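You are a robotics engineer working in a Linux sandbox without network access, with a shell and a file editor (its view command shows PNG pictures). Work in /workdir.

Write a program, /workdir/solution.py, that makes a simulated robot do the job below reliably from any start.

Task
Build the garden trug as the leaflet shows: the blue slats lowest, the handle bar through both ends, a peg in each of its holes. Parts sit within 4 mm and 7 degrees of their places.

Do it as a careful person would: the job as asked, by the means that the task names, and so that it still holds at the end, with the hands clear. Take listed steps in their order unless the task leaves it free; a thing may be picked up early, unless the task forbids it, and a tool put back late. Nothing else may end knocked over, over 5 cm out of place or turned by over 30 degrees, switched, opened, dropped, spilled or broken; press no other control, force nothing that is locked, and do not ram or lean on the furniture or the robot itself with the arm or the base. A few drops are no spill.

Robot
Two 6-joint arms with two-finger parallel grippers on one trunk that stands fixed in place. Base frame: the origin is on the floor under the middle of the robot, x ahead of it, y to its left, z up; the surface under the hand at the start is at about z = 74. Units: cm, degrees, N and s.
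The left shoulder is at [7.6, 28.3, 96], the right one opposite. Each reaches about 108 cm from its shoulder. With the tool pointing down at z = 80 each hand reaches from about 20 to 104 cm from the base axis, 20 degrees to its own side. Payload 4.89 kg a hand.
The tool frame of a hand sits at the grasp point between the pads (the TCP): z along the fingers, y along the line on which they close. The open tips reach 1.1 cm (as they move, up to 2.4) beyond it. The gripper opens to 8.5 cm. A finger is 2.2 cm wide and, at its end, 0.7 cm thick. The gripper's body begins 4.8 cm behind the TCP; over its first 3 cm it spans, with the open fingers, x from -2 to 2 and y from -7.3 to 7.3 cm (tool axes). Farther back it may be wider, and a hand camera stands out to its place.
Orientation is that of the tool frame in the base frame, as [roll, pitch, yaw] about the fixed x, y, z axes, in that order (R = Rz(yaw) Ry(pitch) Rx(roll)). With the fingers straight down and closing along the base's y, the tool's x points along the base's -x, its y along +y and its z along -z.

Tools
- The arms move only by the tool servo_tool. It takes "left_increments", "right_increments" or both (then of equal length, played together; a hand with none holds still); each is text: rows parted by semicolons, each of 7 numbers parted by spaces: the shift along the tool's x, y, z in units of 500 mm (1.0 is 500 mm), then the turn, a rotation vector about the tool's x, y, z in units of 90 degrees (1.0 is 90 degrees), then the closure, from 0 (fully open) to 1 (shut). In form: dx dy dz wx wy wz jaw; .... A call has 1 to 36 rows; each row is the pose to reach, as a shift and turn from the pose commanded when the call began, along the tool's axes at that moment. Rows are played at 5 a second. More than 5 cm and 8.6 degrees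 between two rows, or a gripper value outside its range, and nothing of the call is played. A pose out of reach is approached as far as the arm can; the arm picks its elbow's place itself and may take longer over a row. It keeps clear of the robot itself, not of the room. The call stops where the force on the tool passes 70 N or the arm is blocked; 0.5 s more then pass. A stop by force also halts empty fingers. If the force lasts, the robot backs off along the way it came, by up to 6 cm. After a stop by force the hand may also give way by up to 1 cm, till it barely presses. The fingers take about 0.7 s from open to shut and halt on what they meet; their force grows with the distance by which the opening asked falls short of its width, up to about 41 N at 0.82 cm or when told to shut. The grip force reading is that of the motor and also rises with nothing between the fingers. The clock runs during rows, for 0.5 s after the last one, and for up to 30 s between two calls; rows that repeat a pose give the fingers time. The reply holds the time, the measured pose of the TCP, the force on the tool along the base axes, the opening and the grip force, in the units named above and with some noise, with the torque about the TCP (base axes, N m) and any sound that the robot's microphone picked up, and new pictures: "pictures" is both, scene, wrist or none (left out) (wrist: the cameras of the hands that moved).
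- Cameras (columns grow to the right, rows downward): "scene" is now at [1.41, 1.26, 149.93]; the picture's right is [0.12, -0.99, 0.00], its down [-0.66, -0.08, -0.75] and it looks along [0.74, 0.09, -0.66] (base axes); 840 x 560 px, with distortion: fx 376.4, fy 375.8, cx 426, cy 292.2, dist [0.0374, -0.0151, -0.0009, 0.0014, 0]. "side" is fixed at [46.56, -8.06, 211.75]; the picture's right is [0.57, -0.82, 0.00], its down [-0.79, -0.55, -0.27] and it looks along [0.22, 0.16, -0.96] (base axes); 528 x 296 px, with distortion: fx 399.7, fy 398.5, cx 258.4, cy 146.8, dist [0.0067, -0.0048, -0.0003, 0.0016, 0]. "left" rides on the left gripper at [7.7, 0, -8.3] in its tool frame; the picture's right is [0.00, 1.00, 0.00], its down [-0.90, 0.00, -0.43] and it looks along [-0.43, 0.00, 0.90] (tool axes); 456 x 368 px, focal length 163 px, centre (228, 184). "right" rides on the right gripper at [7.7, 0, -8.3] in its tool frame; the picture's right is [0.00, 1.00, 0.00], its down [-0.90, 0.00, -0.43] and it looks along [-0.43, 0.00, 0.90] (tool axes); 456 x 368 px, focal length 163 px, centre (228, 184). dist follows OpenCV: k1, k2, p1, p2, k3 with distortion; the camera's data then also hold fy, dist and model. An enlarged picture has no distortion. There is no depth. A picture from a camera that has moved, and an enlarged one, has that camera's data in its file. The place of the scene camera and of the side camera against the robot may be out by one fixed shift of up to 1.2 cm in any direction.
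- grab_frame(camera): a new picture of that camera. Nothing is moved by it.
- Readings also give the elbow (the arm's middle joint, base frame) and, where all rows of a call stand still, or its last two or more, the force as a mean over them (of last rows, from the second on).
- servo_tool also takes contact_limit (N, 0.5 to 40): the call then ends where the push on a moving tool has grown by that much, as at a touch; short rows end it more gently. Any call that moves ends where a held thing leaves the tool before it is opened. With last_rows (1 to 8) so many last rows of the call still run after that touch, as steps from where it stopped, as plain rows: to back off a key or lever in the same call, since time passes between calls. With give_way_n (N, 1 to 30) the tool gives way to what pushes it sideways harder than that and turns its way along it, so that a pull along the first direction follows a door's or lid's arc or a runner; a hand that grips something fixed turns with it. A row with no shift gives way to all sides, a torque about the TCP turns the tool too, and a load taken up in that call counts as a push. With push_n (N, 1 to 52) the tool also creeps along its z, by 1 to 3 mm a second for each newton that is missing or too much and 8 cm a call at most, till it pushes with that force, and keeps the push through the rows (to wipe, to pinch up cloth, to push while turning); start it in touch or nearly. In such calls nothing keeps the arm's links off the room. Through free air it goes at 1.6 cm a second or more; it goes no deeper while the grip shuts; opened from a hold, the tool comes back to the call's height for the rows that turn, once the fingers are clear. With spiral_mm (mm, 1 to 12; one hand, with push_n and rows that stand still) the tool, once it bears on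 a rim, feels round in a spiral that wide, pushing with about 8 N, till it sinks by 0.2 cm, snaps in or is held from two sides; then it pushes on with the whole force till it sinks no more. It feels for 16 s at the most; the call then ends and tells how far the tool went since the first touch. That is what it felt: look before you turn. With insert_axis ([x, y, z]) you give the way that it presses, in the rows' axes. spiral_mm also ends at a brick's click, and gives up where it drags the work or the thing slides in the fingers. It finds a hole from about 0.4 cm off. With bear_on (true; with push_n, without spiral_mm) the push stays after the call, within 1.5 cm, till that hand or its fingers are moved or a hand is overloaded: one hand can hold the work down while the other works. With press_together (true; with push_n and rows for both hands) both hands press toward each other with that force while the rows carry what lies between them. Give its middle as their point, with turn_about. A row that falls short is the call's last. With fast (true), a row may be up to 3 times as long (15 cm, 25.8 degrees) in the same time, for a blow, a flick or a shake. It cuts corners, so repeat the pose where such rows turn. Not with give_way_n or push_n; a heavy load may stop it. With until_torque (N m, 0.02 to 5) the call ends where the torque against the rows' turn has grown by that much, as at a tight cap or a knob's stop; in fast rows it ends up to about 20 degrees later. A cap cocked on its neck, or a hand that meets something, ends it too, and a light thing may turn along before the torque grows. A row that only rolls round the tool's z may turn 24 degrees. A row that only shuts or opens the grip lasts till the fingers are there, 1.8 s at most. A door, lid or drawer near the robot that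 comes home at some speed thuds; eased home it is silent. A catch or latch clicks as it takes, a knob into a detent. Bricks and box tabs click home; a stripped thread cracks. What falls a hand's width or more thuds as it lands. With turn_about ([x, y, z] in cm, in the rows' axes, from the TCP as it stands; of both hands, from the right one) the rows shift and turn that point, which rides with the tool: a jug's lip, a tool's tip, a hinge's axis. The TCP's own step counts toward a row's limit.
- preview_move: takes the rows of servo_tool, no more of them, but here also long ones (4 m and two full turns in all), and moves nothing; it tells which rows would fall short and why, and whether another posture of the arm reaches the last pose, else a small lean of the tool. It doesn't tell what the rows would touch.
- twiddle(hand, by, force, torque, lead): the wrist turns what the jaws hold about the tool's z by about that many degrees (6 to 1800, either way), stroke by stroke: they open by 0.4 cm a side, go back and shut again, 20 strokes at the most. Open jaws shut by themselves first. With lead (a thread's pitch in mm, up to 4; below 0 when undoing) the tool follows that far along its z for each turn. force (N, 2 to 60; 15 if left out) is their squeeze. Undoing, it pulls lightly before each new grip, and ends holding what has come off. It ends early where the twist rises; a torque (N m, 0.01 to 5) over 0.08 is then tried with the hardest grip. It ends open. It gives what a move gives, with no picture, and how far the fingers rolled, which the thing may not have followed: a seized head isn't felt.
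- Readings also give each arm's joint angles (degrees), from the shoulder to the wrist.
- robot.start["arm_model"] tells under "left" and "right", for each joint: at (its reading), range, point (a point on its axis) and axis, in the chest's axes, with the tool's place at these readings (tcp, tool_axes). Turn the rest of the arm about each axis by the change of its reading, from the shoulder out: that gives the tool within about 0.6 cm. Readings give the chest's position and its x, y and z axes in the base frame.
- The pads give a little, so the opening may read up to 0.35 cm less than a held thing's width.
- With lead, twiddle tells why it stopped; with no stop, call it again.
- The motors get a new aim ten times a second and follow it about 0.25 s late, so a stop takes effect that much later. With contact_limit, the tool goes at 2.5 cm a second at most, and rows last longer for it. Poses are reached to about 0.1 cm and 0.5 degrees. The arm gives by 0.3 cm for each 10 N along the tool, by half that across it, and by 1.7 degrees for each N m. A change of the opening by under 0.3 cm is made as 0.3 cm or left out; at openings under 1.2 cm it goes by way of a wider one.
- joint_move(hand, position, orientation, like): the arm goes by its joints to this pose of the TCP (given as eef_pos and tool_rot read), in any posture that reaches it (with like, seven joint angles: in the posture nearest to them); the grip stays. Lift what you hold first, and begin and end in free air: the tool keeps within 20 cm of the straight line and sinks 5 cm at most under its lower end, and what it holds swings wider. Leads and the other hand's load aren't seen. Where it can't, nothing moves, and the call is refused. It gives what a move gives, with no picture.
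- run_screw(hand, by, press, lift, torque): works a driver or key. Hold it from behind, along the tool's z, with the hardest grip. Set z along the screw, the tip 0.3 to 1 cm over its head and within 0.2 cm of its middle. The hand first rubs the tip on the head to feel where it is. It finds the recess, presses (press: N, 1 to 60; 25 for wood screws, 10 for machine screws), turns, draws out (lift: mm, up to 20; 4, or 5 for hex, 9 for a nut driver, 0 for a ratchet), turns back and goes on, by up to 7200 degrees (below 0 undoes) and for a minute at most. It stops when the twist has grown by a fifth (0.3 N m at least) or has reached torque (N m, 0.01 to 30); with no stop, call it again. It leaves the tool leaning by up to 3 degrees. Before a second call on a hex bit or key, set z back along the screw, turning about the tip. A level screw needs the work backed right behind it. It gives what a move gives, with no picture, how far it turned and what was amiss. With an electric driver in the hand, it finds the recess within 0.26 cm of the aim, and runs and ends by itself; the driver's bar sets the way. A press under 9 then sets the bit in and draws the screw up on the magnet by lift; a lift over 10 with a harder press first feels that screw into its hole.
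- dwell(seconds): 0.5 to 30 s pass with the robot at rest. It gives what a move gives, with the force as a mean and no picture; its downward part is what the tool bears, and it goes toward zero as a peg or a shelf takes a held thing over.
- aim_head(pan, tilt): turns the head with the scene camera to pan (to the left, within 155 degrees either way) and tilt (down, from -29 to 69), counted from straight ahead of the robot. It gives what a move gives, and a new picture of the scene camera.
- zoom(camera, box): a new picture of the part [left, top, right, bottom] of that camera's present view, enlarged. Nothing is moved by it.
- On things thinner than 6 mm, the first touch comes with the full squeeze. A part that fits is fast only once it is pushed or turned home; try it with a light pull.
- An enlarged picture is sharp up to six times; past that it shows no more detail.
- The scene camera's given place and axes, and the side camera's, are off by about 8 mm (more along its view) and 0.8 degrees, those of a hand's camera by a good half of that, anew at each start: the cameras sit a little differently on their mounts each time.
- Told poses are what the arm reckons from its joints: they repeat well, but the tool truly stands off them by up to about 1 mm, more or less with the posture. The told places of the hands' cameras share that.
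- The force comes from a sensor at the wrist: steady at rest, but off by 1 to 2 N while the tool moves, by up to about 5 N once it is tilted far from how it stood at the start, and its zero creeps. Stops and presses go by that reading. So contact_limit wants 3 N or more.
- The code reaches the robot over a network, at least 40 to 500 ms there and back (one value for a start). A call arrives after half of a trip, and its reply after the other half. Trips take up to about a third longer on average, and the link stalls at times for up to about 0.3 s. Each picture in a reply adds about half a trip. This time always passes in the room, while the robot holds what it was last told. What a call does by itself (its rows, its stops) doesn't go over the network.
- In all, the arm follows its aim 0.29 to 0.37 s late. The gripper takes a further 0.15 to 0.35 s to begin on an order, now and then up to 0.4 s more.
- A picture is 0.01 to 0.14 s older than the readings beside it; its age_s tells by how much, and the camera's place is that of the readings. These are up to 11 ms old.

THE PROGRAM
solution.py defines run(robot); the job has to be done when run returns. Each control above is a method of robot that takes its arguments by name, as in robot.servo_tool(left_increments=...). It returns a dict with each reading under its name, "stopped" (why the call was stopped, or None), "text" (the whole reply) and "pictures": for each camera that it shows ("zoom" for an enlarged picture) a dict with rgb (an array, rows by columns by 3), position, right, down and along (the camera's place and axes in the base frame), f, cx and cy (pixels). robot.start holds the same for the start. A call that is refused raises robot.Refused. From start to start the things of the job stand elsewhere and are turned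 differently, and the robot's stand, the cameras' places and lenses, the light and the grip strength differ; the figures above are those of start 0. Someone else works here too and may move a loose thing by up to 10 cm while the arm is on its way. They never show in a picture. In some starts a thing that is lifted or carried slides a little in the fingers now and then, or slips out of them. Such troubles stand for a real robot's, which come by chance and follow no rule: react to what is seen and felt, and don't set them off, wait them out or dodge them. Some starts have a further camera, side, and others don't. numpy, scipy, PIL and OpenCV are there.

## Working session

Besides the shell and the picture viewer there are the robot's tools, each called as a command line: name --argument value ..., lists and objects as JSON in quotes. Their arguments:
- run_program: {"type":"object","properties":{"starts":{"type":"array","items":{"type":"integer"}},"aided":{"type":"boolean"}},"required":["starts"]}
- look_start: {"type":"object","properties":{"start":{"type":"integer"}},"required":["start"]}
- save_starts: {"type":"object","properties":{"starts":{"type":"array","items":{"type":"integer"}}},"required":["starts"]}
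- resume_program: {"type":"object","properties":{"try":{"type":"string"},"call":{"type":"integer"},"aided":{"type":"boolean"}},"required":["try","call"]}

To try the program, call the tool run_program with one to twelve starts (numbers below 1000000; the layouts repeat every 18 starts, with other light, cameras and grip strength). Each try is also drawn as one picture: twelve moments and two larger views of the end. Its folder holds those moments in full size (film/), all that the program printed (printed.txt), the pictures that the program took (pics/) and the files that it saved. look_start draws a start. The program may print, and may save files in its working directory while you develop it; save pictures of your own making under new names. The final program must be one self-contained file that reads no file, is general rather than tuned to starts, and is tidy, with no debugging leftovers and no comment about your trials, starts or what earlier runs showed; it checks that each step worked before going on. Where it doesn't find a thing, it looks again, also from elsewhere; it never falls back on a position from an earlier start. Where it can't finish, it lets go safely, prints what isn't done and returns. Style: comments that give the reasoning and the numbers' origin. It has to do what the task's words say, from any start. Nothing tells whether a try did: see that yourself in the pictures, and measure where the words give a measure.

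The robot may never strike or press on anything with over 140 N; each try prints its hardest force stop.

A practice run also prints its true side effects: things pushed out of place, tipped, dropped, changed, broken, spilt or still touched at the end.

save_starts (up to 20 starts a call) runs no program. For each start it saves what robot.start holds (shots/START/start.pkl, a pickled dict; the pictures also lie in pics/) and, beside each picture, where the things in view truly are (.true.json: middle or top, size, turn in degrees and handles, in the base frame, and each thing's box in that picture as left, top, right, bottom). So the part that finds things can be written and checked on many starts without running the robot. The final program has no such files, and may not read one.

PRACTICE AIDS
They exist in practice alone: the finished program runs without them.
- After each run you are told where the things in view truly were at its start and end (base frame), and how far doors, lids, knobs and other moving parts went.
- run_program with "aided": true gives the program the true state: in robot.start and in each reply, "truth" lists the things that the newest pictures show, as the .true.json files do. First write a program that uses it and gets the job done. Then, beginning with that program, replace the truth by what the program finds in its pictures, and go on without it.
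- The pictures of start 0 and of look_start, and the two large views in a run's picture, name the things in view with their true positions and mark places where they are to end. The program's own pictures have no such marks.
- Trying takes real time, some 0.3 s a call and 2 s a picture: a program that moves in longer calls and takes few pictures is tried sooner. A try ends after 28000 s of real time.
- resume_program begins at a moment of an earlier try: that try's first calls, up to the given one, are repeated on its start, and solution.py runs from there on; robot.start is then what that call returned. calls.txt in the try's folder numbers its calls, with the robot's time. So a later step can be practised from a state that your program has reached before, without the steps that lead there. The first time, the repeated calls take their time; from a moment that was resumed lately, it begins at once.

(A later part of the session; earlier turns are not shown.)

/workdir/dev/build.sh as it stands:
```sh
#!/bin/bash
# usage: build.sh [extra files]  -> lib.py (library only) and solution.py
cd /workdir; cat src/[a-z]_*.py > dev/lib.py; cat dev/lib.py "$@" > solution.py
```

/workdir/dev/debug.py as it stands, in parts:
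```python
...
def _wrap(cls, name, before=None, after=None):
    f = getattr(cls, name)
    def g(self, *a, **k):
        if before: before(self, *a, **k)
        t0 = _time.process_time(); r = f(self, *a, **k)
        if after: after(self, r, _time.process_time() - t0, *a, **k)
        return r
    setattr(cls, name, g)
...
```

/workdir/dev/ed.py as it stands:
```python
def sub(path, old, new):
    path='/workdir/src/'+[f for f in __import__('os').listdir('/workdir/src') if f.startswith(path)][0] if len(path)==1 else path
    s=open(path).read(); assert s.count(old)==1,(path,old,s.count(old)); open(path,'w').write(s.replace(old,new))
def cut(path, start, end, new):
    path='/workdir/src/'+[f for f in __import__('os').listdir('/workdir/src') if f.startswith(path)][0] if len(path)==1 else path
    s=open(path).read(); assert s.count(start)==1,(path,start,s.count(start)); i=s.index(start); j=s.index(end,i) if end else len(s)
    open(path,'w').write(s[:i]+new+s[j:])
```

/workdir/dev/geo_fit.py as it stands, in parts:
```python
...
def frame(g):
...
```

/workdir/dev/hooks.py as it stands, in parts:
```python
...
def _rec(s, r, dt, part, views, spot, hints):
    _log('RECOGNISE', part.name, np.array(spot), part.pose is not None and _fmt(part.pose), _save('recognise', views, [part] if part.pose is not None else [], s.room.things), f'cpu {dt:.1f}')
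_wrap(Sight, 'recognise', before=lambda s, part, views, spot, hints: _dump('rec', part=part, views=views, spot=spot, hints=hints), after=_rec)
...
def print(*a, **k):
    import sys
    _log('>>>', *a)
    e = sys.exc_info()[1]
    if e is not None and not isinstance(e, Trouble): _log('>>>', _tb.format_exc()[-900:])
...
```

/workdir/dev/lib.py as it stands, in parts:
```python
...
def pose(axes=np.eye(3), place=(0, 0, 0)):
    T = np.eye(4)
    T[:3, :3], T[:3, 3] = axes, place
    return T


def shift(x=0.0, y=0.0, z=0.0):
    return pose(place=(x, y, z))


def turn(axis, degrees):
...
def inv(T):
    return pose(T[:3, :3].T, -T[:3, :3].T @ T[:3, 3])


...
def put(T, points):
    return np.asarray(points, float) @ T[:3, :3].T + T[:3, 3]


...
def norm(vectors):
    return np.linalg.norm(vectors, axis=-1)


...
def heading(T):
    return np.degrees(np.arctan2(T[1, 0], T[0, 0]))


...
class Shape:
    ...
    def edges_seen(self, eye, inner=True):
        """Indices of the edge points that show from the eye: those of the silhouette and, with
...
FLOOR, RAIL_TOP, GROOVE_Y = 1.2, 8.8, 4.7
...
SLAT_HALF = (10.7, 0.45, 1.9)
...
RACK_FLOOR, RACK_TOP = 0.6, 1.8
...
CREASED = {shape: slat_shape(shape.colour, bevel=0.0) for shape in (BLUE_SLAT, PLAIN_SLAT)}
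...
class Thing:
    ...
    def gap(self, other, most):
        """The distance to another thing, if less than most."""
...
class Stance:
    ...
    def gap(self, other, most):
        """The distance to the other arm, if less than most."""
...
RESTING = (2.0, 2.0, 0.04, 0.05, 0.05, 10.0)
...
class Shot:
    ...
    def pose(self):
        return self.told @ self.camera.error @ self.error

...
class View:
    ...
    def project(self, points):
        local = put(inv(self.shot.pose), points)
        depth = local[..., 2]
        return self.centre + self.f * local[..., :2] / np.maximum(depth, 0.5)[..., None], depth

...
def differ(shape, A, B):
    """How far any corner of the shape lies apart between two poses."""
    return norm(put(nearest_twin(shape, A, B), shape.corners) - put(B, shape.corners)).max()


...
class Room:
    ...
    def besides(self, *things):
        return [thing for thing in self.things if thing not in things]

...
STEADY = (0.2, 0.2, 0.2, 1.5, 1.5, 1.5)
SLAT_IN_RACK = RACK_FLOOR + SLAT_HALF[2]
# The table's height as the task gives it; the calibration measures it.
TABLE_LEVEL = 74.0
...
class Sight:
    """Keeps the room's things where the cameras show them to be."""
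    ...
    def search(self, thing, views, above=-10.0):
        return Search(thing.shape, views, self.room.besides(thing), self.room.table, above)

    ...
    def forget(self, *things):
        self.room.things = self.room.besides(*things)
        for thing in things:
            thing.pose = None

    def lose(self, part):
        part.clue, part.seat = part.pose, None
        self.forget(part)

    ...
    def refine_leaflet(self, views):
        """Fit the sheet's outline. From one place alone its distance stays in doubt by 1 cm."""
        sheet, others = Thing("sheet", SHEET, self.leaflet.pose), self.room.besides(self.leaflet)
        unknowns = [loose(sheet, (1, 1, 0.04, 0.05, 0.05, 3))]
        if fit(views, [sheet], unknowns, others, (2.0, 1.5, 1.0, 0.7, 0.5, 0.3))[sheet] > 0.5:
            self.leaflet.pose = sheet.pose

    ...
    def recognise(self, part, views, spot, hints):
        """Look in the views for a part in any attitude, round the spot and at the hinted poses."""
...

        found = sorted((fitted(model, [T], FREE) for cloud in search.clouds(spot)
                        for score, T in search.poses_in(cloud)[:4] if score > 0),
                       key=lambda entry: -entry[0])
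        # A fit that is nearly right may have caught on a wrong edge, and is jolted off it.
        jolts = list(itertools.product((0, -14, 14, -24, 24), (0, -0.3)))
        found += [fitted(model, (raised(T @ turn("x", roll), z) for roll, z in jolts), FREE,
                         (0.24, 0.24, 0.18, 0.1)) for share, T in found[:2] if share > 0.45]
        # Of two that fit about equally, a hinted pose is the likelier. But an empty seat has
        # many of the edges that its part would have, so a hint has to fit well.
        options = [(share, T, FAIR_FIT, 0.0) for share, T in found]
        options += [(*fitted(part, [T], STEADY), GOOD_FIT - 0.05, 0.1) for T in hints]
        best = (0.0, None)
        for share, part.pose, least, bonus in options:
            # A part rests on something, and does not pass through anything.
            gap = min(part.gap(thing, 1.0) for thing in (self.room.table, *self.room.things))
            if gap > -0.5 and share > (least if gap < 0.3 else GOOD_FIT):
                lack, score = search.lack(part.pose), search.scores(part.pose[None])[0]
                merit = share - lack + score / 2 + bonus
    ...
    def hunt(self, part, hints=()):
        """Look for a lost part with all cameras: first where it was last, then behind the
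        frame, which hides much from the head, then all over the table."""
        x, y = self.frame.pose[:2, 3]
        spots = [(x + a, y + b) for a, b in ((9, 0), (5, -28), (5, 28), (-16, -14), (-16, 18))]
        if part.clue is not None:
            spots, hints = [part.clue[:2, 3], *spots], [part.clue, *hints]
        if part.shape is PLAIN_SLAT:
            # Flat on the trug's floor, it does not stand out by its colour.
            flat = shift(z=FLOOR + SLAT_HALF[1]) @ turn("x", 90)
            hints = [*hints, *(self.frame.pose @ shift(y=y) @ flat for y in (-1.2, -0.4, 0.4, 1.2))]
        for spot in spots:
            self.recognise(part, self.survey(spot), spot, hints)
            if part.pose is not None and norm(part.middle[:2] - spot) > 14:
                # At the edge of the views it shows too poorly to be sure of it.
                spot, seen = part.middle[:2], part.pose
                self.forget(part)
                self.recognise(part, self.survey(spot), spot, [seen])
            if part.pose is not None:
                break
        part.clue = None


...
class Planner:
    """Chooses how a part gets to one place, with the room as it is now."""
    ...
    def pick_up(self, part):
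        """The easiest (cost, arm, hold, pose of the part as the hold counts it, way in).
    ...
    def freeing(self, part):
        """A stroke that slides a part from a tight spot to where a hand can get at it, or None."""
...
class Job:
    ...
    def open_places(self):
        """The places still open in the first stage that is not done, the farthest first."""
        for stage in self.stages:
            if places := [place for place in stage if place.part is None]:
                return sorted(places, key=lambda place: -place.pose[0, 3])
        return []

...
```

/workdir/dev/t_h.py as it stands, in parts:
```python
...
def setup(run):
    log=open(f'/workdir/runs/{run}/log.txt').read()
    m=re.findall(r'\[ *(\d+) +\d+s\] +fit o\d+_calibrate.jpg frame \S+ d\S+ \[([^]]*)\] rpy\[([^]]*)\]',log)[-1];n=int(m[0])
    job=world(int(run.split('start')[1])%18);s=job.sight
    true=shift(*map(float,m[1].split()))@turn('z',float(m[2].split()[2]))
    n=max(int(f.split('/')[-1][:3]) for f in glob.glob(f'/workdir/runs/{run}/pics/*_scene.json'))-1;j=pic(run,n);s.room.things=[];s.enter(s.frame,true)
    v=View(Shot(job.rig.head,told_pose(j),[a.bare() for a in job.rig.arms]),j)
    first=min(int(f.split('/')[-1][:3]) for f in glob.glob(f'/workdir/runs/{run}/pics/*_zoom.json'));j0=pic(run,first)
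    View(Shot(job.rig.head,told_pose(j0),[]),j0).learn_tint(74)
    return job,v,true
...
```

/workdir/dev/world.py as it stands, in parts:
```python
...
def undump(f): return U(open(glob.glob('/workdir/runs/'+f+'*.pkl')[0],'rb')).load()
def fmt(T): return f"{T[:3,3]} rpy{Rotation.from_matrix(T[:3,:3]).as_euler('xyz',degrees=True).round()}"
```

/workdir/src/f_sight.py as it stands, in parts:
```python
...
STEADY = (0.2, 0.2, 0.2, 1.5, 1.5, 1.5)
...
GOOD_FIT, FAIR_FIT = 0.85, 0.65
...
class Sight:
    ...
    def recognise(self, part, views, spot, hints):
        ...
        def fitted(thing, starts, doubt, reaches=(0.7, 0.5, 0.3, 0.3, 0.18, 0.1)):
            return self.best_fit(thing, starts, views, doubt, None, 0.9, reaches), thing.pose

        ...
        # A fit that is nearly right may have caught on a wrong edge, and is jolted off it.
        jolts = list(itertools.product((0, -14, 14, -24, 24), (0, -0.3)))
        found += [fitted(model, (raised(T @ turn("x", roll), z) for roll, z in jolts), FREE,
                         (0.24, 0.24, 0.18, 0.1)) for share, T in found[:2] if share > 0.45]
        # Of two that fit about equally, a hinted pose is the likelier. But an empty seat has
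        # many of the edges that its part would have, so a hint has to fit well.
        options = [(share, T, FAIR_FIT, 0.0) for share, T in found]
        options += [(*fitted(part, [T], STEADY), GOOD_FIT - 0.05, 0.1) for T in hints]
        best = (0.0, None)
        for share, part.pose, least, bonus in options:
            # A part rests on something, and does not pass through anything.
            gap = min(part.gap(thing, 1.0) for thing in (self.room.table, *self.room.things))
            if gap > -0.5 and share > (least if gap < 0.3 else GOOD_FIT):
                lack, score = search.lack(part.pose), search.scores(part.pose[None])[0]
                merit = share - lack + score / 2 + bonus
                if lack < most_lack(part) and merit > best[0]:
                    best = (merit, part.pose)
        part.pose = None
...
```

```bash
cd /workdir/dev && cat > t_free.py <<'E'
from world import *
np.set_printoptions(precision=2,suppress=True,linewidth=180)
for f in sys.argv[1:]:
    d=undump(f);job=d['job'];views=d['views'];s=job.sight;part=d['part']
    s.leaflet.pose=shift(z=job.room.level-s.leaflet.pose[2,3])@s.leaflet.pose
    s.refine_leaflet(views);job.room.snags=[]
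    s.recognise(part,views,d['spot'],d['hints'])
    if part.pose is None: print(f,'none');continue
    print(f,fmt(part.pose),{t.name:round(part.gap(t,6),1) for t in job.room.besides(part) if part.gap(t,6)<6})
    place=[p for p in job.open_places()][0]
    pl=Planner(job.room,place);t=time.time();r=pl.pick_up(part);print('  pick',round(r[0],1),len(r)>2 and (r[1].name,r[2].use,r[2].opening,fmt(r[2].tool)))
    st=pl.freeing(part);print('  free',st and (st[0].name,fmt(st[1]),(st[2]-st[1])[:3,3]),round(time.time()-t,1))
    if st:
        part.pose=st[2]@inv(st[1])@part.pose;r=pl.pick_up(part);print('  then',round(r[0],1),len(r)>2 and (r[1].name,r[2].use,r[2].opening,fmt(r[2].tool)),{t.name:round(part.gap(t,6),1) for t in job.room.besides(part) if part.gap(t,6)<6})
E
python3 t_free.py 028_start118/d0065_rec 028_start118/d0123_rec 028_start118/d0146_rec 028_start118/d0169_rec 028_start118/d0288_rec
```

```text
028_start118/d0065_rec [92.49 13.71 74.88] rpy[102.   1.  83.] {'leaflet': np.float64(-0.1), 'frame': np.float64(0.7), 'rack': np.float64(-0.4)}
  pick inf False
  free None 1.8
028_start118/d0123_rec none
028_start118/d0146_rec [92.13 13.86 74.92] rpy[104.   0.  84.] {'leaflet': np.float64(0.5), 'frame': np.float64(0.5), 'blue slat': np.float64(1.4), 'rack': np.float64(-0.2)}
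  pick inf False
  free None 3.0
028_start118/d0169_rec [92.55 16.4  74.49] rpy[88.  0. 83.] {'leaflet': np.float64(0.3), 'frame': np.float64(1.1), 'blue slat': np.float64(1.9), 'rack': np.float64(5.5)}
  pick inf False
  free None 7.7
028_start118/d0288_rec [92.6  16.83 74.54] rpy[-90.   0.  83.] {'leaflet': np.float64(0.5), 'frame': np.float64(1.2), 'blue slat': np.float64(2.0), 'rack': np.float64(5.5)}
  pick inf False
  free None 5.5
```

```bash
cd /workdir/dev && sed -i 's/^    s.refine_leaflet(views);job.room.snags=\[\]/    job.room.things=[t for t in job.room.things if not(t.name=="rack" and norm(t.middle-s.frame.middle)<18)];s.refine_leaflet(views);job.room.snags=[]/' t_free.py && python3 t_free.py 028_start118/d0065_rec 028_start118/d0123_rec 028_start118/d0146_rec 028_start118/d0169_rec 028_start118/d0288_rec
```

```text
028_start118/d0065_rec [92.62 13.67 74.4 ] rpy[ 91.   0. -96.] {'leaflet': np.float64(-0.0), 'frame': np.float64(1.0)}
  pick inf False
  free ('left', '[92.62 13.67 77.9 ] rpy[-180.    0. -150.]', array([-1.24,  7.9 ,  0.  ])) 0.9
  then 22.7 ('left', 'pass', 5.6, '[ 3.5  -1.89  0.  ] rpy[ 90.   0. 180.]') {'leaflet': np.float64(2.0), 'frame': np.float64(0.6), 'plain slat': np.float64(4.9), 'rack': np.float64(3.8)}
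028_start118/d0123_rec [92.63 13.62 74.4 ] rpy[-91.  -0.  84.] {'leaflet': np.float64(0.0), 'frame': np.float64(1.1), 'blue slat': np.float64(1.9)}
  pick inf False
  free ('left', '[92.63 13.62 77.9 ] rpy[-180.    0. -150.]', array([-1.27,  7.9 ,  0.  ])) 0.4
  then 13.0 ('left', 'pass', 5.6, '[ 3.5  -1.89  0.  ] rpy[ 90.   0. 180.]') {'leaflet': np.float64(2.1), 'frame': np.float64(0.6), 'blue slat': np.float64(1.5), 'plain slat': np.float64(4.8), 'rack': np.float64(3.8)}
028_start118/d0146_rec [92.21 13.87 74.82] rpy[103.   0.  84.] {'leaflet': np.float64(0.4), 'frame': np.float64(0.6), 'blue slat': np.float64(1.4)}
  pick inf False
  free ('left', '[91.62  6.95 78.56] rpy[-180.   20. -165.]', array([-0.91,  5.93,  0.  ])) 3.1
  then 25.0 ('left', 'shift', np.float64(5.660686548754671), '[ 6.2   1.54 -0.35] rpy[-77.   0. 180.]') {'leaflet': np.float64(1.9), 'frame': np.float64(0.3), 'blue slat': np.float64(1.2), 'plain slat': np.float64(5.0), 'rack': np.float64(4.0)}
028_start118/d0169_rec [92.58 16.39 74.47] rpy[ 91.  -0. -97.] {'leaflet': np.float64(0.3), 'frame': np.float64(1.2), 'blue slat': np.float64(2.0), 'rack': np.float64(5.5)}
  pick inf False
  free ('left', '[93.38 23.34 77.96] rpy[-180.    0. -120.]', array([-1.17,  7.91,  0.  ])) 1.2
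  then 12.1 ('left', 'pass', 5.6, '[ 3.5  -1.89  0.  ] rpy[ 90.   0. 180.]') {'leaflet': np.float64(2.2), 'frame': np.float64(0.8), 'blue slat': np.float64(1.7), 'plain slat': np.float64(4.6), 'rack': np.float64(3.6)}
028_start118/d0288_rec [92.63 16.83 74.53] rpy[ 89.  -0. -96.] {'leaflet': np.float64(0.5), 'frame': np.float64(1.2), 'blue slat': np.float64(2.1), 'rack': np.float64(5.5)}
  pick inf False
  free ('left', '[93.41 23.79 78.  ] rpy[180.   0. 180.]', array([-1.2 ,  7.91,  0.  ])) 1.2
  then 11.7 ('left', 'pass', 5.6, '[ 3.5  -1.89  0.  ] rpy[ 90.   0. 180.]') {'leaflet': np.float64(2.5), 'frame': np.float64(0.9), 'blue slat': np.float64(1.8), 'plain slat': np.float64(4.6), 'rack': np.float64(3.6)}
```

```bash
cd /workdir/dev && cat > e27.py <<'E'
from ed import *
sub('f','''        # Of two that fit about equally, a hinted pose is the likelier. But an empty seat has
        # many of the edges that its part would have, so a hint has to fit well.
''','''        if found and part.shape in CREASED:
            best = max(found, key=lambda entry: entry[0])[1]
            hints = [*hints, shift(*best[:2, 3], self.room.level) @ turn("z", heading(best)) @ FLAT]
        # Of two that fit about equally, a hinted pose is the likelier, as is a slat flat on the
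        # table. But an empty seat has many of its part's edges, so a hint has to fit well.
''')
sub('f','''            flat = shift(z=FLOOR + SLAT_HALF[1]) @ turn("x", 90)
            hints = [*hints, *(self.frame.pose @ shift(y=y) @ flat for y in (-1.2, -0.4, 0.4, 1.2))]
''','''            hints = [*hints, *(self.frame.pose @ shift(0, y, FLOOR) @ FLAT
                               for y in (-1.2, -0.4, 0.4, 1.2))]
''')
sub('f','''SLAT_IN_RACK = RACK_FLOOR + SLAT_HALF[2]
''','''# How high a slat's middle is in a rack, and the pose of one that lies flat.
SLAT_IN_RACK = RACK_FLOOR + SLAT_HALF[2]
FLAT = shift(z=SLAT_HALF[1]) @ turn("x", 90)
''')
E
python3 e27.py; ./build.sh dev/debug.py dev/hooks.py; python3 t_free.py 028_start118/d0146_rec 028_start118/d0123_rec | grep start; cat t_lost.py | head -60
```

```text
028_start118/d0146_rec [92.16 13.93 74.51] rpy[ 90.  -0. -96.] {'leaflet': np.float64(0.5), 'frame': np.float64(0.5), 'blue slat': np.float64(1.4)}
028_start118/d0123_rec [92.63 13.62 74.4 ] rpy[ 91.   0. -96.] {'leaflet': np.float64(0.0), 'frame': np.float64(1.1), 'blue slat': np.float64(1.9)}
from t_plan import *
rng=np.random.default_rng(int(sys.argv[1]))
for n in map(int,sys.argv[2:]):
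    job=world(n);out=[];t0=time.time()
    while places:=job.open_places():
        place=places[0]
        parts=[p for p in job.sight.parts if p.shape is place.shape and p.pose is not None and p.seat is None]
        if not parts: break
        part=parts[0];m=part.middle
        for _ in range(500):
            f=rng.random();xy=(m*(1-f)+place.pose[:3,3]*f)[:2]+rng.normal(size=2)*4
            if part.shape is PEG: part.pose=shift(*xy,74.8)@turn('z',rng.random()*360)@turn('y',90)
            else: part.pose=shift(*xy,75 if part.shape is BAR else 74.45)@turn('z',90+rng.normal()*20)@turn('x',90)
            if all(part.gap(t,0.1)>0.05 for t in job.room.things if t is not part): break
        where=part.middle[:2].round().tolist()+[(t.name,round(float(part.gap(t,4)),1),int((np.degrees(np.arctan2(*part.pose[1::-1,2 if part.shape is PEG else 0]))-heading(t.pose))%180)) for t in job.room.things if t is not part and part.gap(t,4)<4];txt,part=chain(job,place,[part]);out.append(txt+(str(where) if 'NO' in txt or 'LOOP' in txt else ''))
        part.pose=place.pose;job.note_seat(part,place)
    print(n,[o for o in out if 'NO' in o or 'LOOP' in o or 'DRAG' in o],round(time.time()-t0),flush=True)
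```

```bash
cd /workdir/dev && cat > t_reg.py <<'E'
from world import *
import re
np.set_printoptions(precision=1,suppress=True,linewidth=180)
files=sorted(glob.glob('/workdir/runs/0[2-3]*/d*_rec.pkl'))[int(sys.argv[1])::2]
for f in files:
    run,name=f.split('/')[-2:];call=int(name[1:5])
    line=[l for l in open(f'/workdir/runs/{run}/log.txt') if 'RECOGNISE' in l and int(l[1:].split()[0])==call]
    if not line or 'slat' not in line[0] or run.startswith('028'): continue
    try: d=undump(f'{run}/{name[:-4]}')
    except Exception as e: print(run,name,'ERR',repr(e)[:60]);continue
    job=d['job'];s=job.sight;part=d['part']
    if s.leaflet.pose is not None: s.refine_leaflet(d['views'])
    s.recognise(part,d['views'],d['spot'],d['hints'])
    m=re.search(r'\] \[([^\]]*)\] rpy\[([^\]]*)\]',line[0].split('RECOGNISE')[1])
    old=None if not m else pose(Rotation.from_euler('xyz',[float(x) for x in m[2].split()],degrees=True).as_matrix(),[float(x) for x in m[1].split()])
    same=(old is None and part.pose is None) or (old is not None and part.pose is not None and differ(part.shape,old,part.pose)<0.25)
    print(run,name,'same' if same else 'DIFF '+str(old is not None and fmt(old))+' -> '+str(part.pose is not None and fmt(part.pose)),flush=True)
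E
export OMP_NUM_THREADS=1 OPENBLAS_NUM_THREADS=1; (timeout 560 python3 t_reg.py 0 > ../tmp/r0.txt 2>&1 &) ; timeout 560 python3 t_reg.py 1 > ../tmp/r1.txt 2>&1; sleep 15; cat ../tmp/r0.txt ../tmp/r1.txt | grep -c same; cat ../tmp/r0.txt ../tmp/r1.txt | grep -v same
```

```text
137
020_start11 d0182_rec.pkl DIFF [93.5 33.4 74.9] rpy[71. -1. 90.] -> [93.5 33.4 75.1] rpy[ 93.   0. -90.]
030_start116 d0090_rec.pkl DIFF [76.  13.2 75.5] rpy[  78.   -3. -117.] -> [75.9 13.3 75.3] rpy[  90.   -3. -117.]
022_start22 d0119_rec.pkl DIFF False -> [65.1 14.4 75.2] rpy[ 96.   1. -99.]
```

```bash
cd /workdir/dev && grep -n "RECOGNISE\|>>>\|plan " ../runs/020_start11/log.txt | sed -n '1,60p' | cut -c1-170 | awk -F'[][]' '$2+0>=150 && $2+0<=260'; echo; grep -n "RECOGNISE\|>>>\|plan " ../runs/022_start22/log.txt | cut -c1-170 | awk -F'[][]' '$2+0>=90 && $2+0<=170'; echo;  grep -n "RECOGNISE\|>>>\|plan " ../runs/030_start116/log.txt | cut -c1-170 | awk -F'[][]' '$2+0>=70 && $2+0<=150'
cat > t_show.py <<'E'
from t_sheet import *
f=sys.argv[1];d=undump(f);job=d['job'];s=job.sight;part=d['part']
s.refine_leaflet(d['views'])
b0=Sight.best_fit
def bf(self,thing,*a,**k):
    r=b0(self,thing,*a,**k);print('  ',thing.shape is part.shape,round(r,2),fmt(thing.pose));return r
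Sight.best_fit=bf
s.recognise(part,d['views'],d['spot'],d['hints']);print(fmt(part.pose))
ims=[]
for v in d['views']:
    px=v.project(part.corners)[0];c=(px.min(0)+px.max(0))/2;h=max(np.ptp(px,axis=0))*0.6+10;k=260/h
    M=np.array([[k,0,260-k*c[0]],[0,k,260-k*c[1]]]);im=cv2.warpAffine(np.ascontiguousarray(v.picture['rgb'][:,:,::-1]).astype(np.uint8),M,(520,520),flags=cv2.INTER_CUBIC)
    sh=CREASED.get(part.shape,part.shape);i=sh.edges_seen(put(inv(part.pose),v.shot.pose[:3,3]))[::2]
    for u in v.project(put(part.pose,sh.points[i]))[0]: cv2.circle(im,tuple(np.round((M@[*u,1])*8).astype(int)),7,(255,0,255),-1,cv2.LINE_AA,3)
    ims.append(im)
ims+=[np.zeros_like(ims[0])]*(6-len(ims));cv2.imwrite(sys.argv[2],np.vstack([np.hstack(ims[:3]),np.hstack(ims[3:])]))
E
python3 t_show.py 020_start11/d0182_rec ../tmp/a.jpg; python3 t_show.py 022_start22/d0119_rec ../tmp/b.jpg;  python3 t_show.py 030_start116/d0090_rec ../tmp/c.jpg
```

```text
118:[150   456s] plan plain slat [89.46 52.53 76.53] -> [90.07 22.25 80.93] 4.50 left fit [-0.    0.    1.99] rpy[180.   0. 180.] direct cpu 0.5
119:[150   456s] plan plain slat [89.63 -2.58 76.5 ] -> [90.07 22.25 80.93] 9.70 left fit [-2.81  0.    2.22] rpy[180. -30. 180.] direct cpu 1.7
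125:[162   502s] >>> forced drop plain slat [88.2 30.4 97. ] 44/50
127:[165   509s] >>> Trouble: the plain slat slipped out of the left hand.
142:[182   562s] RECOGNISE plain slat [88.21 30.43] [93.48 33.37 74.87] rpy[70.6 -0.7 89.8] o041_recognise.jpg cpu 7.5
143:[182   562s] plan plain slat [93.48 33.37 74.87] -> [90.05 22.25 80.93] 24.92 left pass [-9.3  -1.89  0.  ] rpy[ 90.   0. 180.] INDIRECT cpu 0.5
144:[182   562s] plan plain slat [89.62 -2.59 76.49] -> [90.05 22.25 80.93] 9.78 left fit [-2.81  0.    2.22] rpy[180. -30. 180.] direct cpu 2.0
162:[215   656s] plan plain slat [93.48 33.37 74.87] -> [80.67 22.14 80.97] 24.92 left pass [-9.3  -1.89  0.  ] rpy[ 90.   0. 180.] INDIRECT cpu 0.4
167:[224   680s] >>> Trouble: the fingers met something on the way down to the plain slat.
189:[240   738s] RECOGNISE plain slat [93.5  33.36] [93.46 33.33 74.96] rpy[-70.9   0.3 -90.1] o051_recognise.jpg cpu 8.8
190:[240   738s] plan plain slat [93.46 33.33 74.96] -> [80.69 22.13 80.95] 24.59 left pass [-9.3  -1.89  0.  ] rpy[ 90.   0. 180.] INDIRECT cpu 0.6
195:[249   767s] >>> Trouble: the fingers met something on the way down to the plain slat.

75:[100   291s] >>> forced drop blue slat [61.8 12.9 91.1] 23/29
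78:[103   297s] >>> Trouble: the blue slat slipped out of the left hand.
93:[119   343s] RECOGNISE blue slat [61.81 12.95] False o031_recognise.jpg cpu 5.7
107:[130   381s] RECOGNISE blue slat [82.12 17.53] [65.05 14.24 75.14] rpy[78.2 -2.  80.7] o033_recognise.jpg cpu 6.1
120:[141   419s] RECOGNISE blue slat [65.05 14.24] [65.07 14.36 75.15] rpy[104.1   1.9 -99.6] o035_recognise.jpg cpu 5.6
121:[141   419s] plan blue slat [65.07 14.36 75.15] -> [68.42 17.74 77.12] 11.54 right pass [ 3.5  -1.89  0.  ] rpy[ 90.   0. 180.] INDIRECT cpu 1.8
128:[152   448s] >>> forced drop blue slat [61.8 18.7 79.3] 3/10
130:[155   454s] >>> Trouble: the blue slat slipped out of the right hand.

81:[ 79   426s] RECOGNISE blue slat [54.14  9.43] False o032_recognise.jpg cpu 5.2
96:[ 90   467s] RECOGNISE blue slat [77.76 13.25] [75.97 13.2  75.51] rpy[  78.2   -3.4 -117. ] o034_recognise.jpg cpu 6.2
97:[ 90   467s] plan blue slat [75.97 13.2  75.51] -> [73.37 12.35 77.12] 13.07 left pass [ 3.5  -1.89  0.  ] rpy[ 90.   0. 180.] INDIRECT cpu 0.7
119:[122   571s] RECOGNISE blue slat [54.02 -5.98] [54.05 -5.96 74.43] rpy[-89.3  -0.1  90.2] o038_recognise.jpg cpu 5.6
120:[122   571s] plan blue slat [ 74.55 -12.52  76.55] -> [73.38 12.35 77.12] 4.72 right fit [2.   0.   1.99] rpy[180.   0. 180.] direct cpu 2.8
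121:[122   571s] plan blue slat [54.05 -5.96 74.43] -> [73.38 12.35 77.12] 11.04 right pass [ 3.5  -1.89  0.  ] rpy[ 90.   0. 180.] INDIRECT cpu 0.2
   False 0.87 [93.55 33.39 74.83] rpy[103.   0. -90.]
   False 0.87 [93.55 33.39 74.83] rpy[103.   0. -90.]
   False 0.88 [93.55 33.39 74.84] rpy[103.   0. -90.]
   False 0.81 [93.52 33.32 75.09] rpy[ 92.   0. -90.]
   False 0.88 [93.55 33.39 74.83] rpy[103.   0. -90.]
   False 0.88 [93.55 33.39 74.83] rpy[103.   0. -90.]
   True 0.3 [88.29 30.17 96.97] rpy[  1.  -1. -86.]
   True 0.56 [90.11 22.08 81.25] rpy[-2. -2. 90.]
   True 0.59 [80.66 21.99 80.66] rpy[-1. -0. 91.]
   True 0.81 [93.54 33.39 75.07] rpy[ 93.  -0. -90.]
[93.54 33.37 75.08] rpy[ 93.   0. -90.]
   False 0.47 [64.89 14.49 75.58] rpy[ 152.   -4. -103.]
   False 0.47 [64.32 14.54 76.  ] rpy[  2.  -8. -97.]
   False 0.52 [65.04 14.51 76.22] rpy[125.  -5. -98.]
   False 0.5 [65.07 14.53 76.35] rpy[126.  -6. -98.]
   False 0.61 [65.17 14.47 75.73] rpy[110.  -4. -98.]
   False 0.62 [65.25 14.58 76.04] rpy[111.  -5. -98.]
   True 0.37 [62.08 13.24 91.25] rpy[ -1.  -1. -94.]
   True 0.38 [68.27 17.79 77.32] rpy[-1.  0. 86.]
   True 0.8 [65.13 14.42 75.17] rpy[ 94.   1. -99.]
[65.11 14.42 75.16] rpy[ 96.   1. -99.]
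   False 0.84 [75.97 13.2  75.51] rpy[  76.   -3. -117.]
   False 0.84 [75.97 13.21 75.51] rpy[  76.   -3. -117.]
   False 0.84 [75.97 13.2  75.51] rpy[  76.   -3. -117.]
   False 0.84 [75.97 13.2  75.51] rpy[  76.   -3. -117.]
   False 0.83 [75.98 13.21 75.42] rpy[  79.   -3. -117.]
   False 0.83 [75.98 13.21 75.42] rpy[  79.   -3. -117.]
   True 0.46 [54.    9.42 87.58] rpy[-95.   3. -98.]
   True 0.28 [73.26 12.34 77.2 ] rpy[-0. -1. 80.]
   True 0.39 [64.26 14.12 76.88] rpy[ 0. -1. 80.]
   True 0.85 [75.89 13.26 75.31] rpy[  90.   -3. -117.]
[75.9  13.27 75.32] rpy[  90.   -3. -117.]
```

View /workdir/tmp/a.jpg

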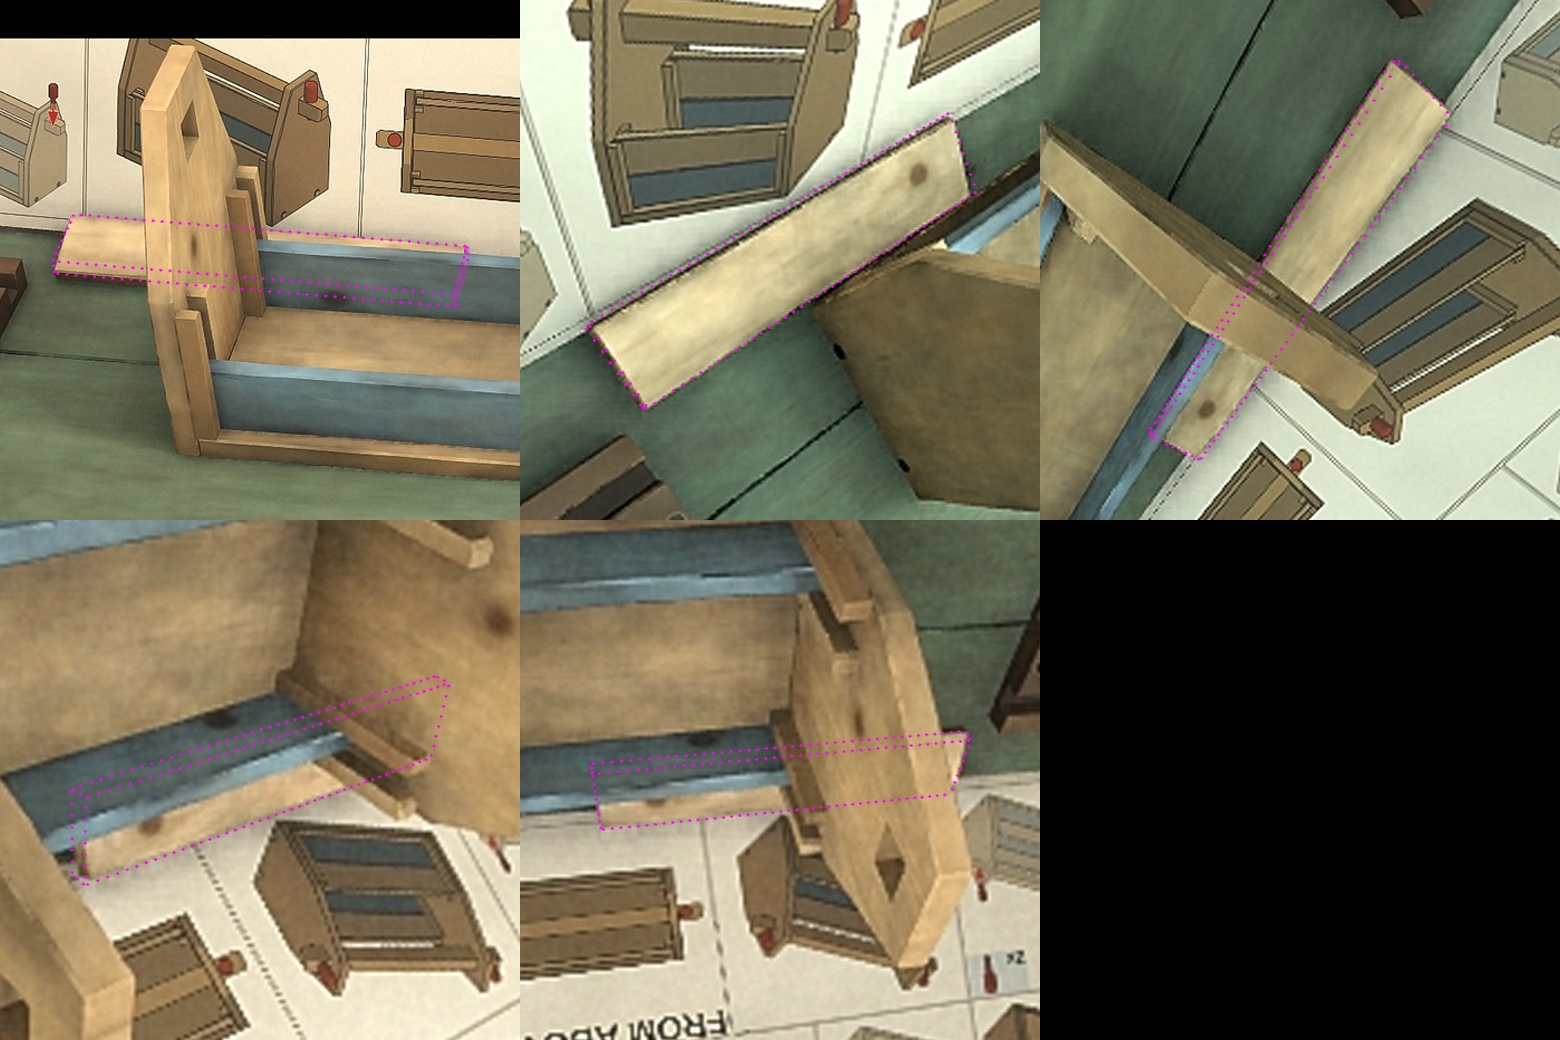

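View /workdir/tmp/b.jpg

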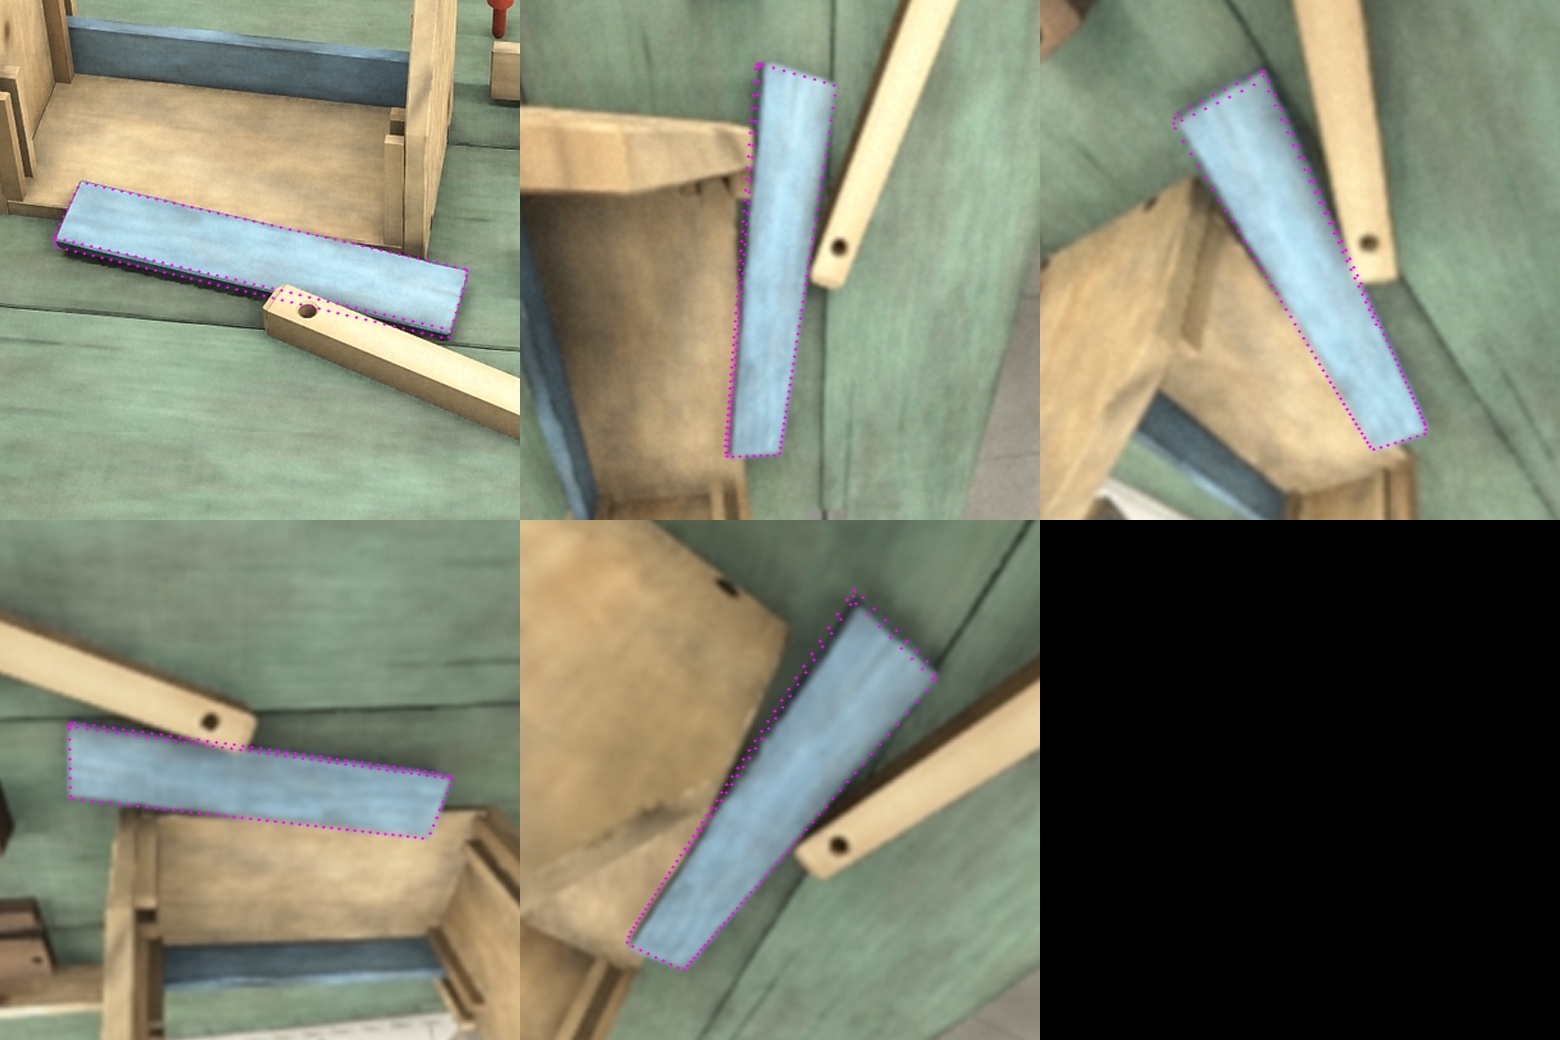

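View /workdir/tmp/c.jpg

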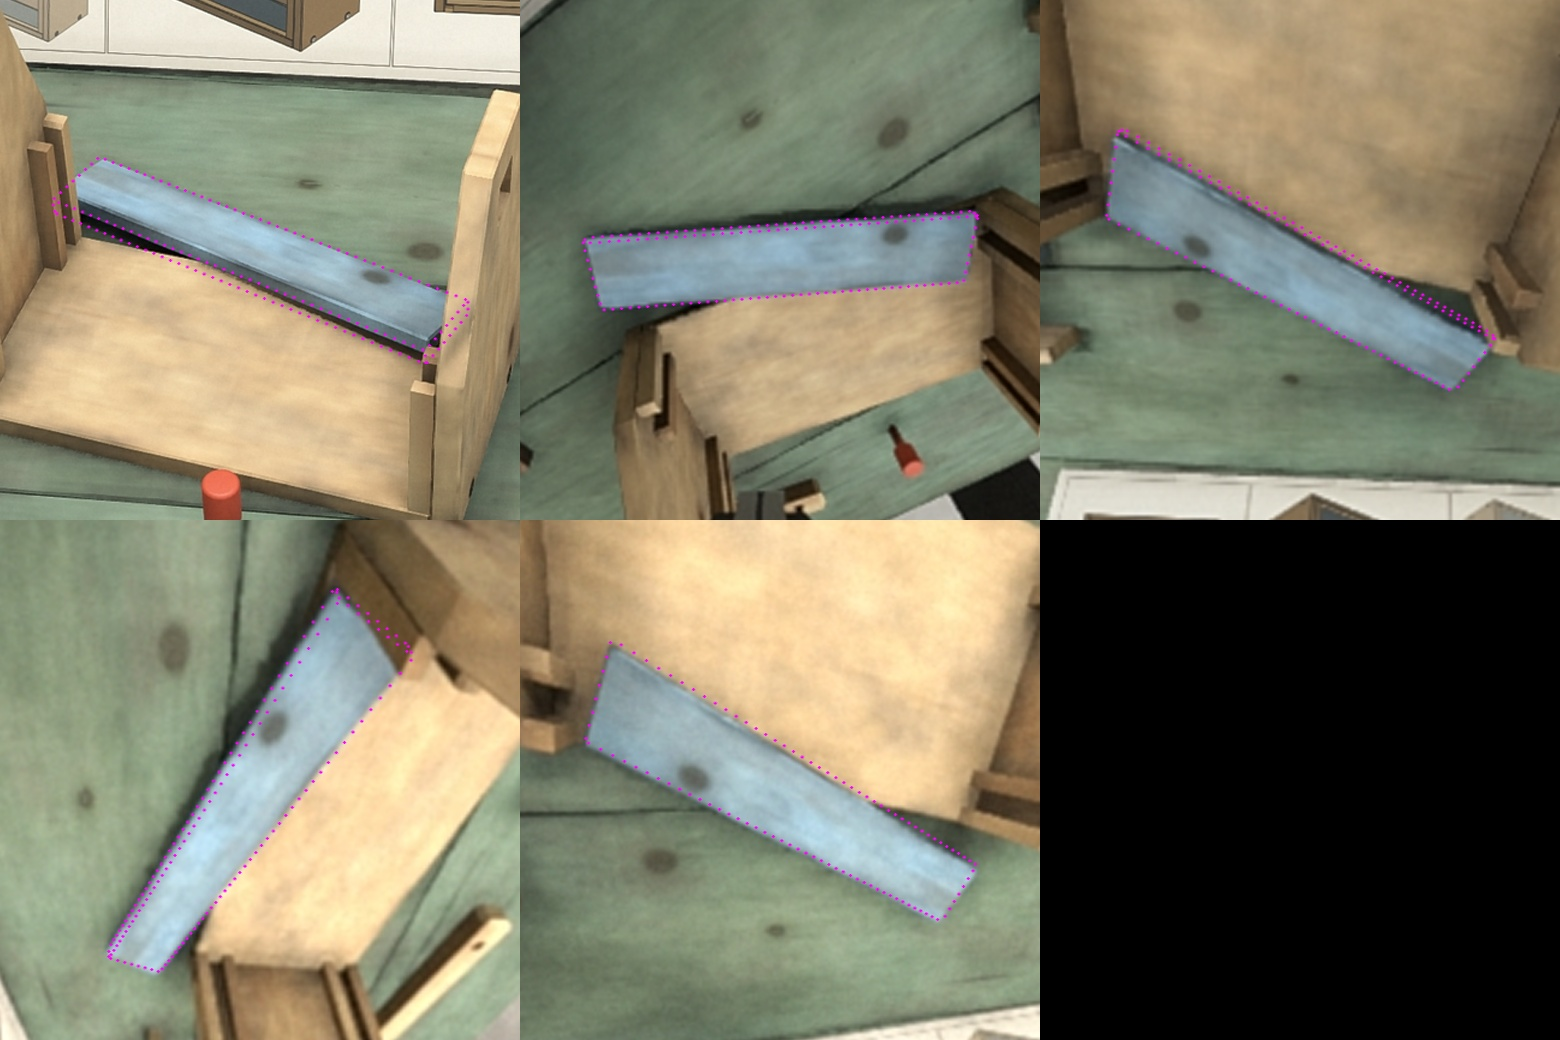

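```bash
cd /workdir/dev && cat > e28.py <<'E'
from ed import *
cut('f','''        if found and part.shape in CREASED:''','''        best = (0.0, None)
        for share, part.pose''','''        # Of two that fit about equally, a hinted pose is the likelier, and so is a slat flat on
        # the table. But an empty seat has many of its part's edges, so a hint has to fit well.
        likely = [fitted(part, [T], STEADY) for T in hints]
        for _, T in found[:1] if part.shape in CREASED else ():
            flat = shift(*T[:2, 3], self.room.level) @ turn("z", heading(T)) @ FLAT
            likely.append(fitted(part, [flat], RESTING))
        options = [(share, T, FAIR_FIT, 0.0) for share, T in found]
        options += [(share, T, GOOD_FIT - 0.05, 0.1) for share, T in likely]
''')
E
python3 e28.py; ./build.sh dev/debug.py dev/hooks.py; python3 t_free.py 028_start118/d0146_rec 028_start118/d0123_rec | grep start;python3 t_show.py 020_start11/d0182_rec ../tmp/a.jpg | tail -2; python3 t_show.py 022_start22/d0119_rec ../tmp/b.jpg 2>&1 | tail -12;  python3 t_show.py 030_start116/d0090_rec ../tmp/c.jpg | tail -2; sed -n '/def recognise/,/def hunt/p' ../src/f_sight.py
```

```text
028_start118/d0146_rec [92.16 13.94 74.51] rpy[ 90.  -0. -96.] {'leaflet': np.float64(0.5), 'frame': np.float64(0.5), 'blue slat': np.float64(1.4)}
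028_start118/d0123_rec [92.63 13.62 74.41] rpy[ 91.   0. -96.] {'leaflet': np.float64(0.0), 'frame': np.float64(1.1), 'blue slat': np.float64(1.9)}
   True 0.67 [93.56 33.32 74.79] rpy[ 90.   0. -90.]
[93.51 33.42 74.87] rpy[103.  -0. -90.]
   False 0.62 [65.25 14.58 76.04] rpy[111.  -5. -98.]
   True 0.37 [62.08 13.24 91.25] rpy[ -1.  -1. -94.]
   True 0.38 [68.27 17.79 77.32] rpy[-1.  0. 86.]
   True 0.62 [65.29 14.5  74.7 ] rpy[  90.    0. -100.]
Traceback (most recent call last):
  File "/workdir/dev/t_show.py", line 8, in <module>
    s.recognise(part,d['views'],d['spot'],d['hints']);print(fmt(part.pose))
                                                            ~~~^^^^^^^^^^^
  File "/workdir/dev/world.py", line 31, in fmt
    def fmt(T): return f"{T[:3,3]} rpy{Rotation.from_matrix(T[:3,:3]).as_euler('xyz',degrees=True).round()}"
                          ~^^^^^^
TypeError: 'NoneType' object is not subscriptable
   True 0.52 [76.02 13.2  74.65] rpy[  90.    0. -116.]
[75.97 13.2  75.51] rpy[  78.   -3. -117.]
    def recognise(self, part, views, spot, hints):
        """Look in the views for a part in any attitude, round the spot and at the hinted poses."""
        search = self.search(part, views)
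        model = Thing(part.name, CREASED.get(part.shape, part.shape), None)

        def fitted(thing, starts, doubt, reaches=(0.7, 0.5, 0.3, 0.3, 0.18, 0.1)):
            return self.best_fit(thing, starts, views, doubt, None, 0.9, reaches), thing.pose

        found = sorted((fitted(model, [T], FREE) for cloud in search.clouds(spot)
                        for score, T in search.poses_in(cloud)[:4] if score > 0),
                       key=lambda entry: -entry[0])
        # A fit that is nearly right may have caught on a wrong edge, and is jolted off it.
        jolts = list(itertools.product((0, -14, 14, -24, 24), (0, -0.3)))
        found += [fitted(model, (raised(T @ turn("x", roll), z) for roll, z in jolts), FREE,
                         (0.24, 0.24, 0.18, 0.1)) for share, T in found[:2] if share > 0.45]
        # Of two that fit about equally, a hinted pose is the likelier, and so is a slat flat on
        # the table. But an empty seat has many of its part's edges, so a hint has to fit well.
        likely = [fitted(part, [T], STEADY) for T in hints]
        for _, T in found[:1] if part.shape in CREASED else ():
            flat = shift(*T[:2, 3], self.room.level) @ turn("z", heading(T)) @ FLAT
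            likely.append(fitted(part, [flat], RESTING))
        options = [(share, T, FAIR_FIT, 0.0) for share, T in found]
        options += [(share, T, GOOD_FIT - 0.05, 0.1) for share, T in likely]
        best = (0.0, None)
        for share, part.pose, least, bonus in options:
            # A part rests on something, and does not pass through anything.
            gap = min(part.gap(thing, 1.0) for thing in (self.room.table, *self.room.things))
            if gap > -0.5 and share > (least if gap < 0.3 else GOOD_FIT):
                lack, score = search.lack(part.pose), search.scores(part.pose[None])[0]
                merit = share - lack + score / 2 + bonus
                if lack < most_lack(part) and merit > best[0]:
                    best = (merit, part.pose)
        part.pose = None
        if best[1] is not None:
            self.enter(part, best[1])
            fit(views, [part], [loose(part, STEADY)], self.room.things, (0.18, 0.1))

    def hunt(self, part, hints=()):
```

```bash
cd /workdir/dev && cat > hook_resume.py <<'E'
def _norack(s, r, dt):
    for t in [t for t in s.room.things if t.name == 'rack' and norm(t.middle - s.frame.middle) < 18]:
        near = min((p for p in s.parts if p.pose is not None), key=lambda p: norm(p.middle - t.middle))
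        s.forget(t); s.lose(near)
_wrap(Sight, 'take_stock', after=_norack)
E
./build.sh dev/debug.py dev/hooks.py dev/hook_resume.py
```

```text
(no output)
```

resume_program --try "024_start118" --call 47

```text
start 118: the program ran to its end; ended at 1046 s after 403 calls; force stops 0; side effects: none; picture: runs/031_start118/film.png
truly, at the start (base frame, cm): trug frame middle [82.0, 9.3, 83.0], turned 96.0 degrees; side slat middle [79.6, 37.5, 76.5], turned -90.0 degrees; side slat middle [79.6, -17.5, 76.5], turned -90.0 degrees; side slat middle [84.4, 37.5, 76.5], turned -90.0 degrees; side slat middle [84.4, -17.5, 76.5], turned -90.0 degrees; handle bar middle [62.1, 5.8, 75.0], turned -61.0 degrees; locking peg middle [64.2, -15.2, 76.5], turned 6.0 degrees; locking peg middle [93.7, -17.1, 76.5], turned -36.0 degrees
truly, at the end (base frame, cm): trug frame middle [82.0, 9.3, 83.0], turned 96.0 degrees; side slat middle [77.3, 8.8, 77.1], turned -84.0 degrees; side slat middle [86.7, 9.7, 77.1], turned -84.0 degrees; side slat middle [86.7, 9.8, 80.9], turned 96.0 degrees; side slat middle [77.4, 8.8, 80.9], turned -84.0 degrees; handle bar middle [82.0, 9.3, 88.9], turned 96.0 degrees; locking peg middle [83.3, -3.7, 89.6], turned 83.0 degrees; locking peg middle [80.6, 22.2, 89.6], turned -99.0 degrees
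[ 54] >>> Trouble: the blue slat slipped out of the left hand.
```

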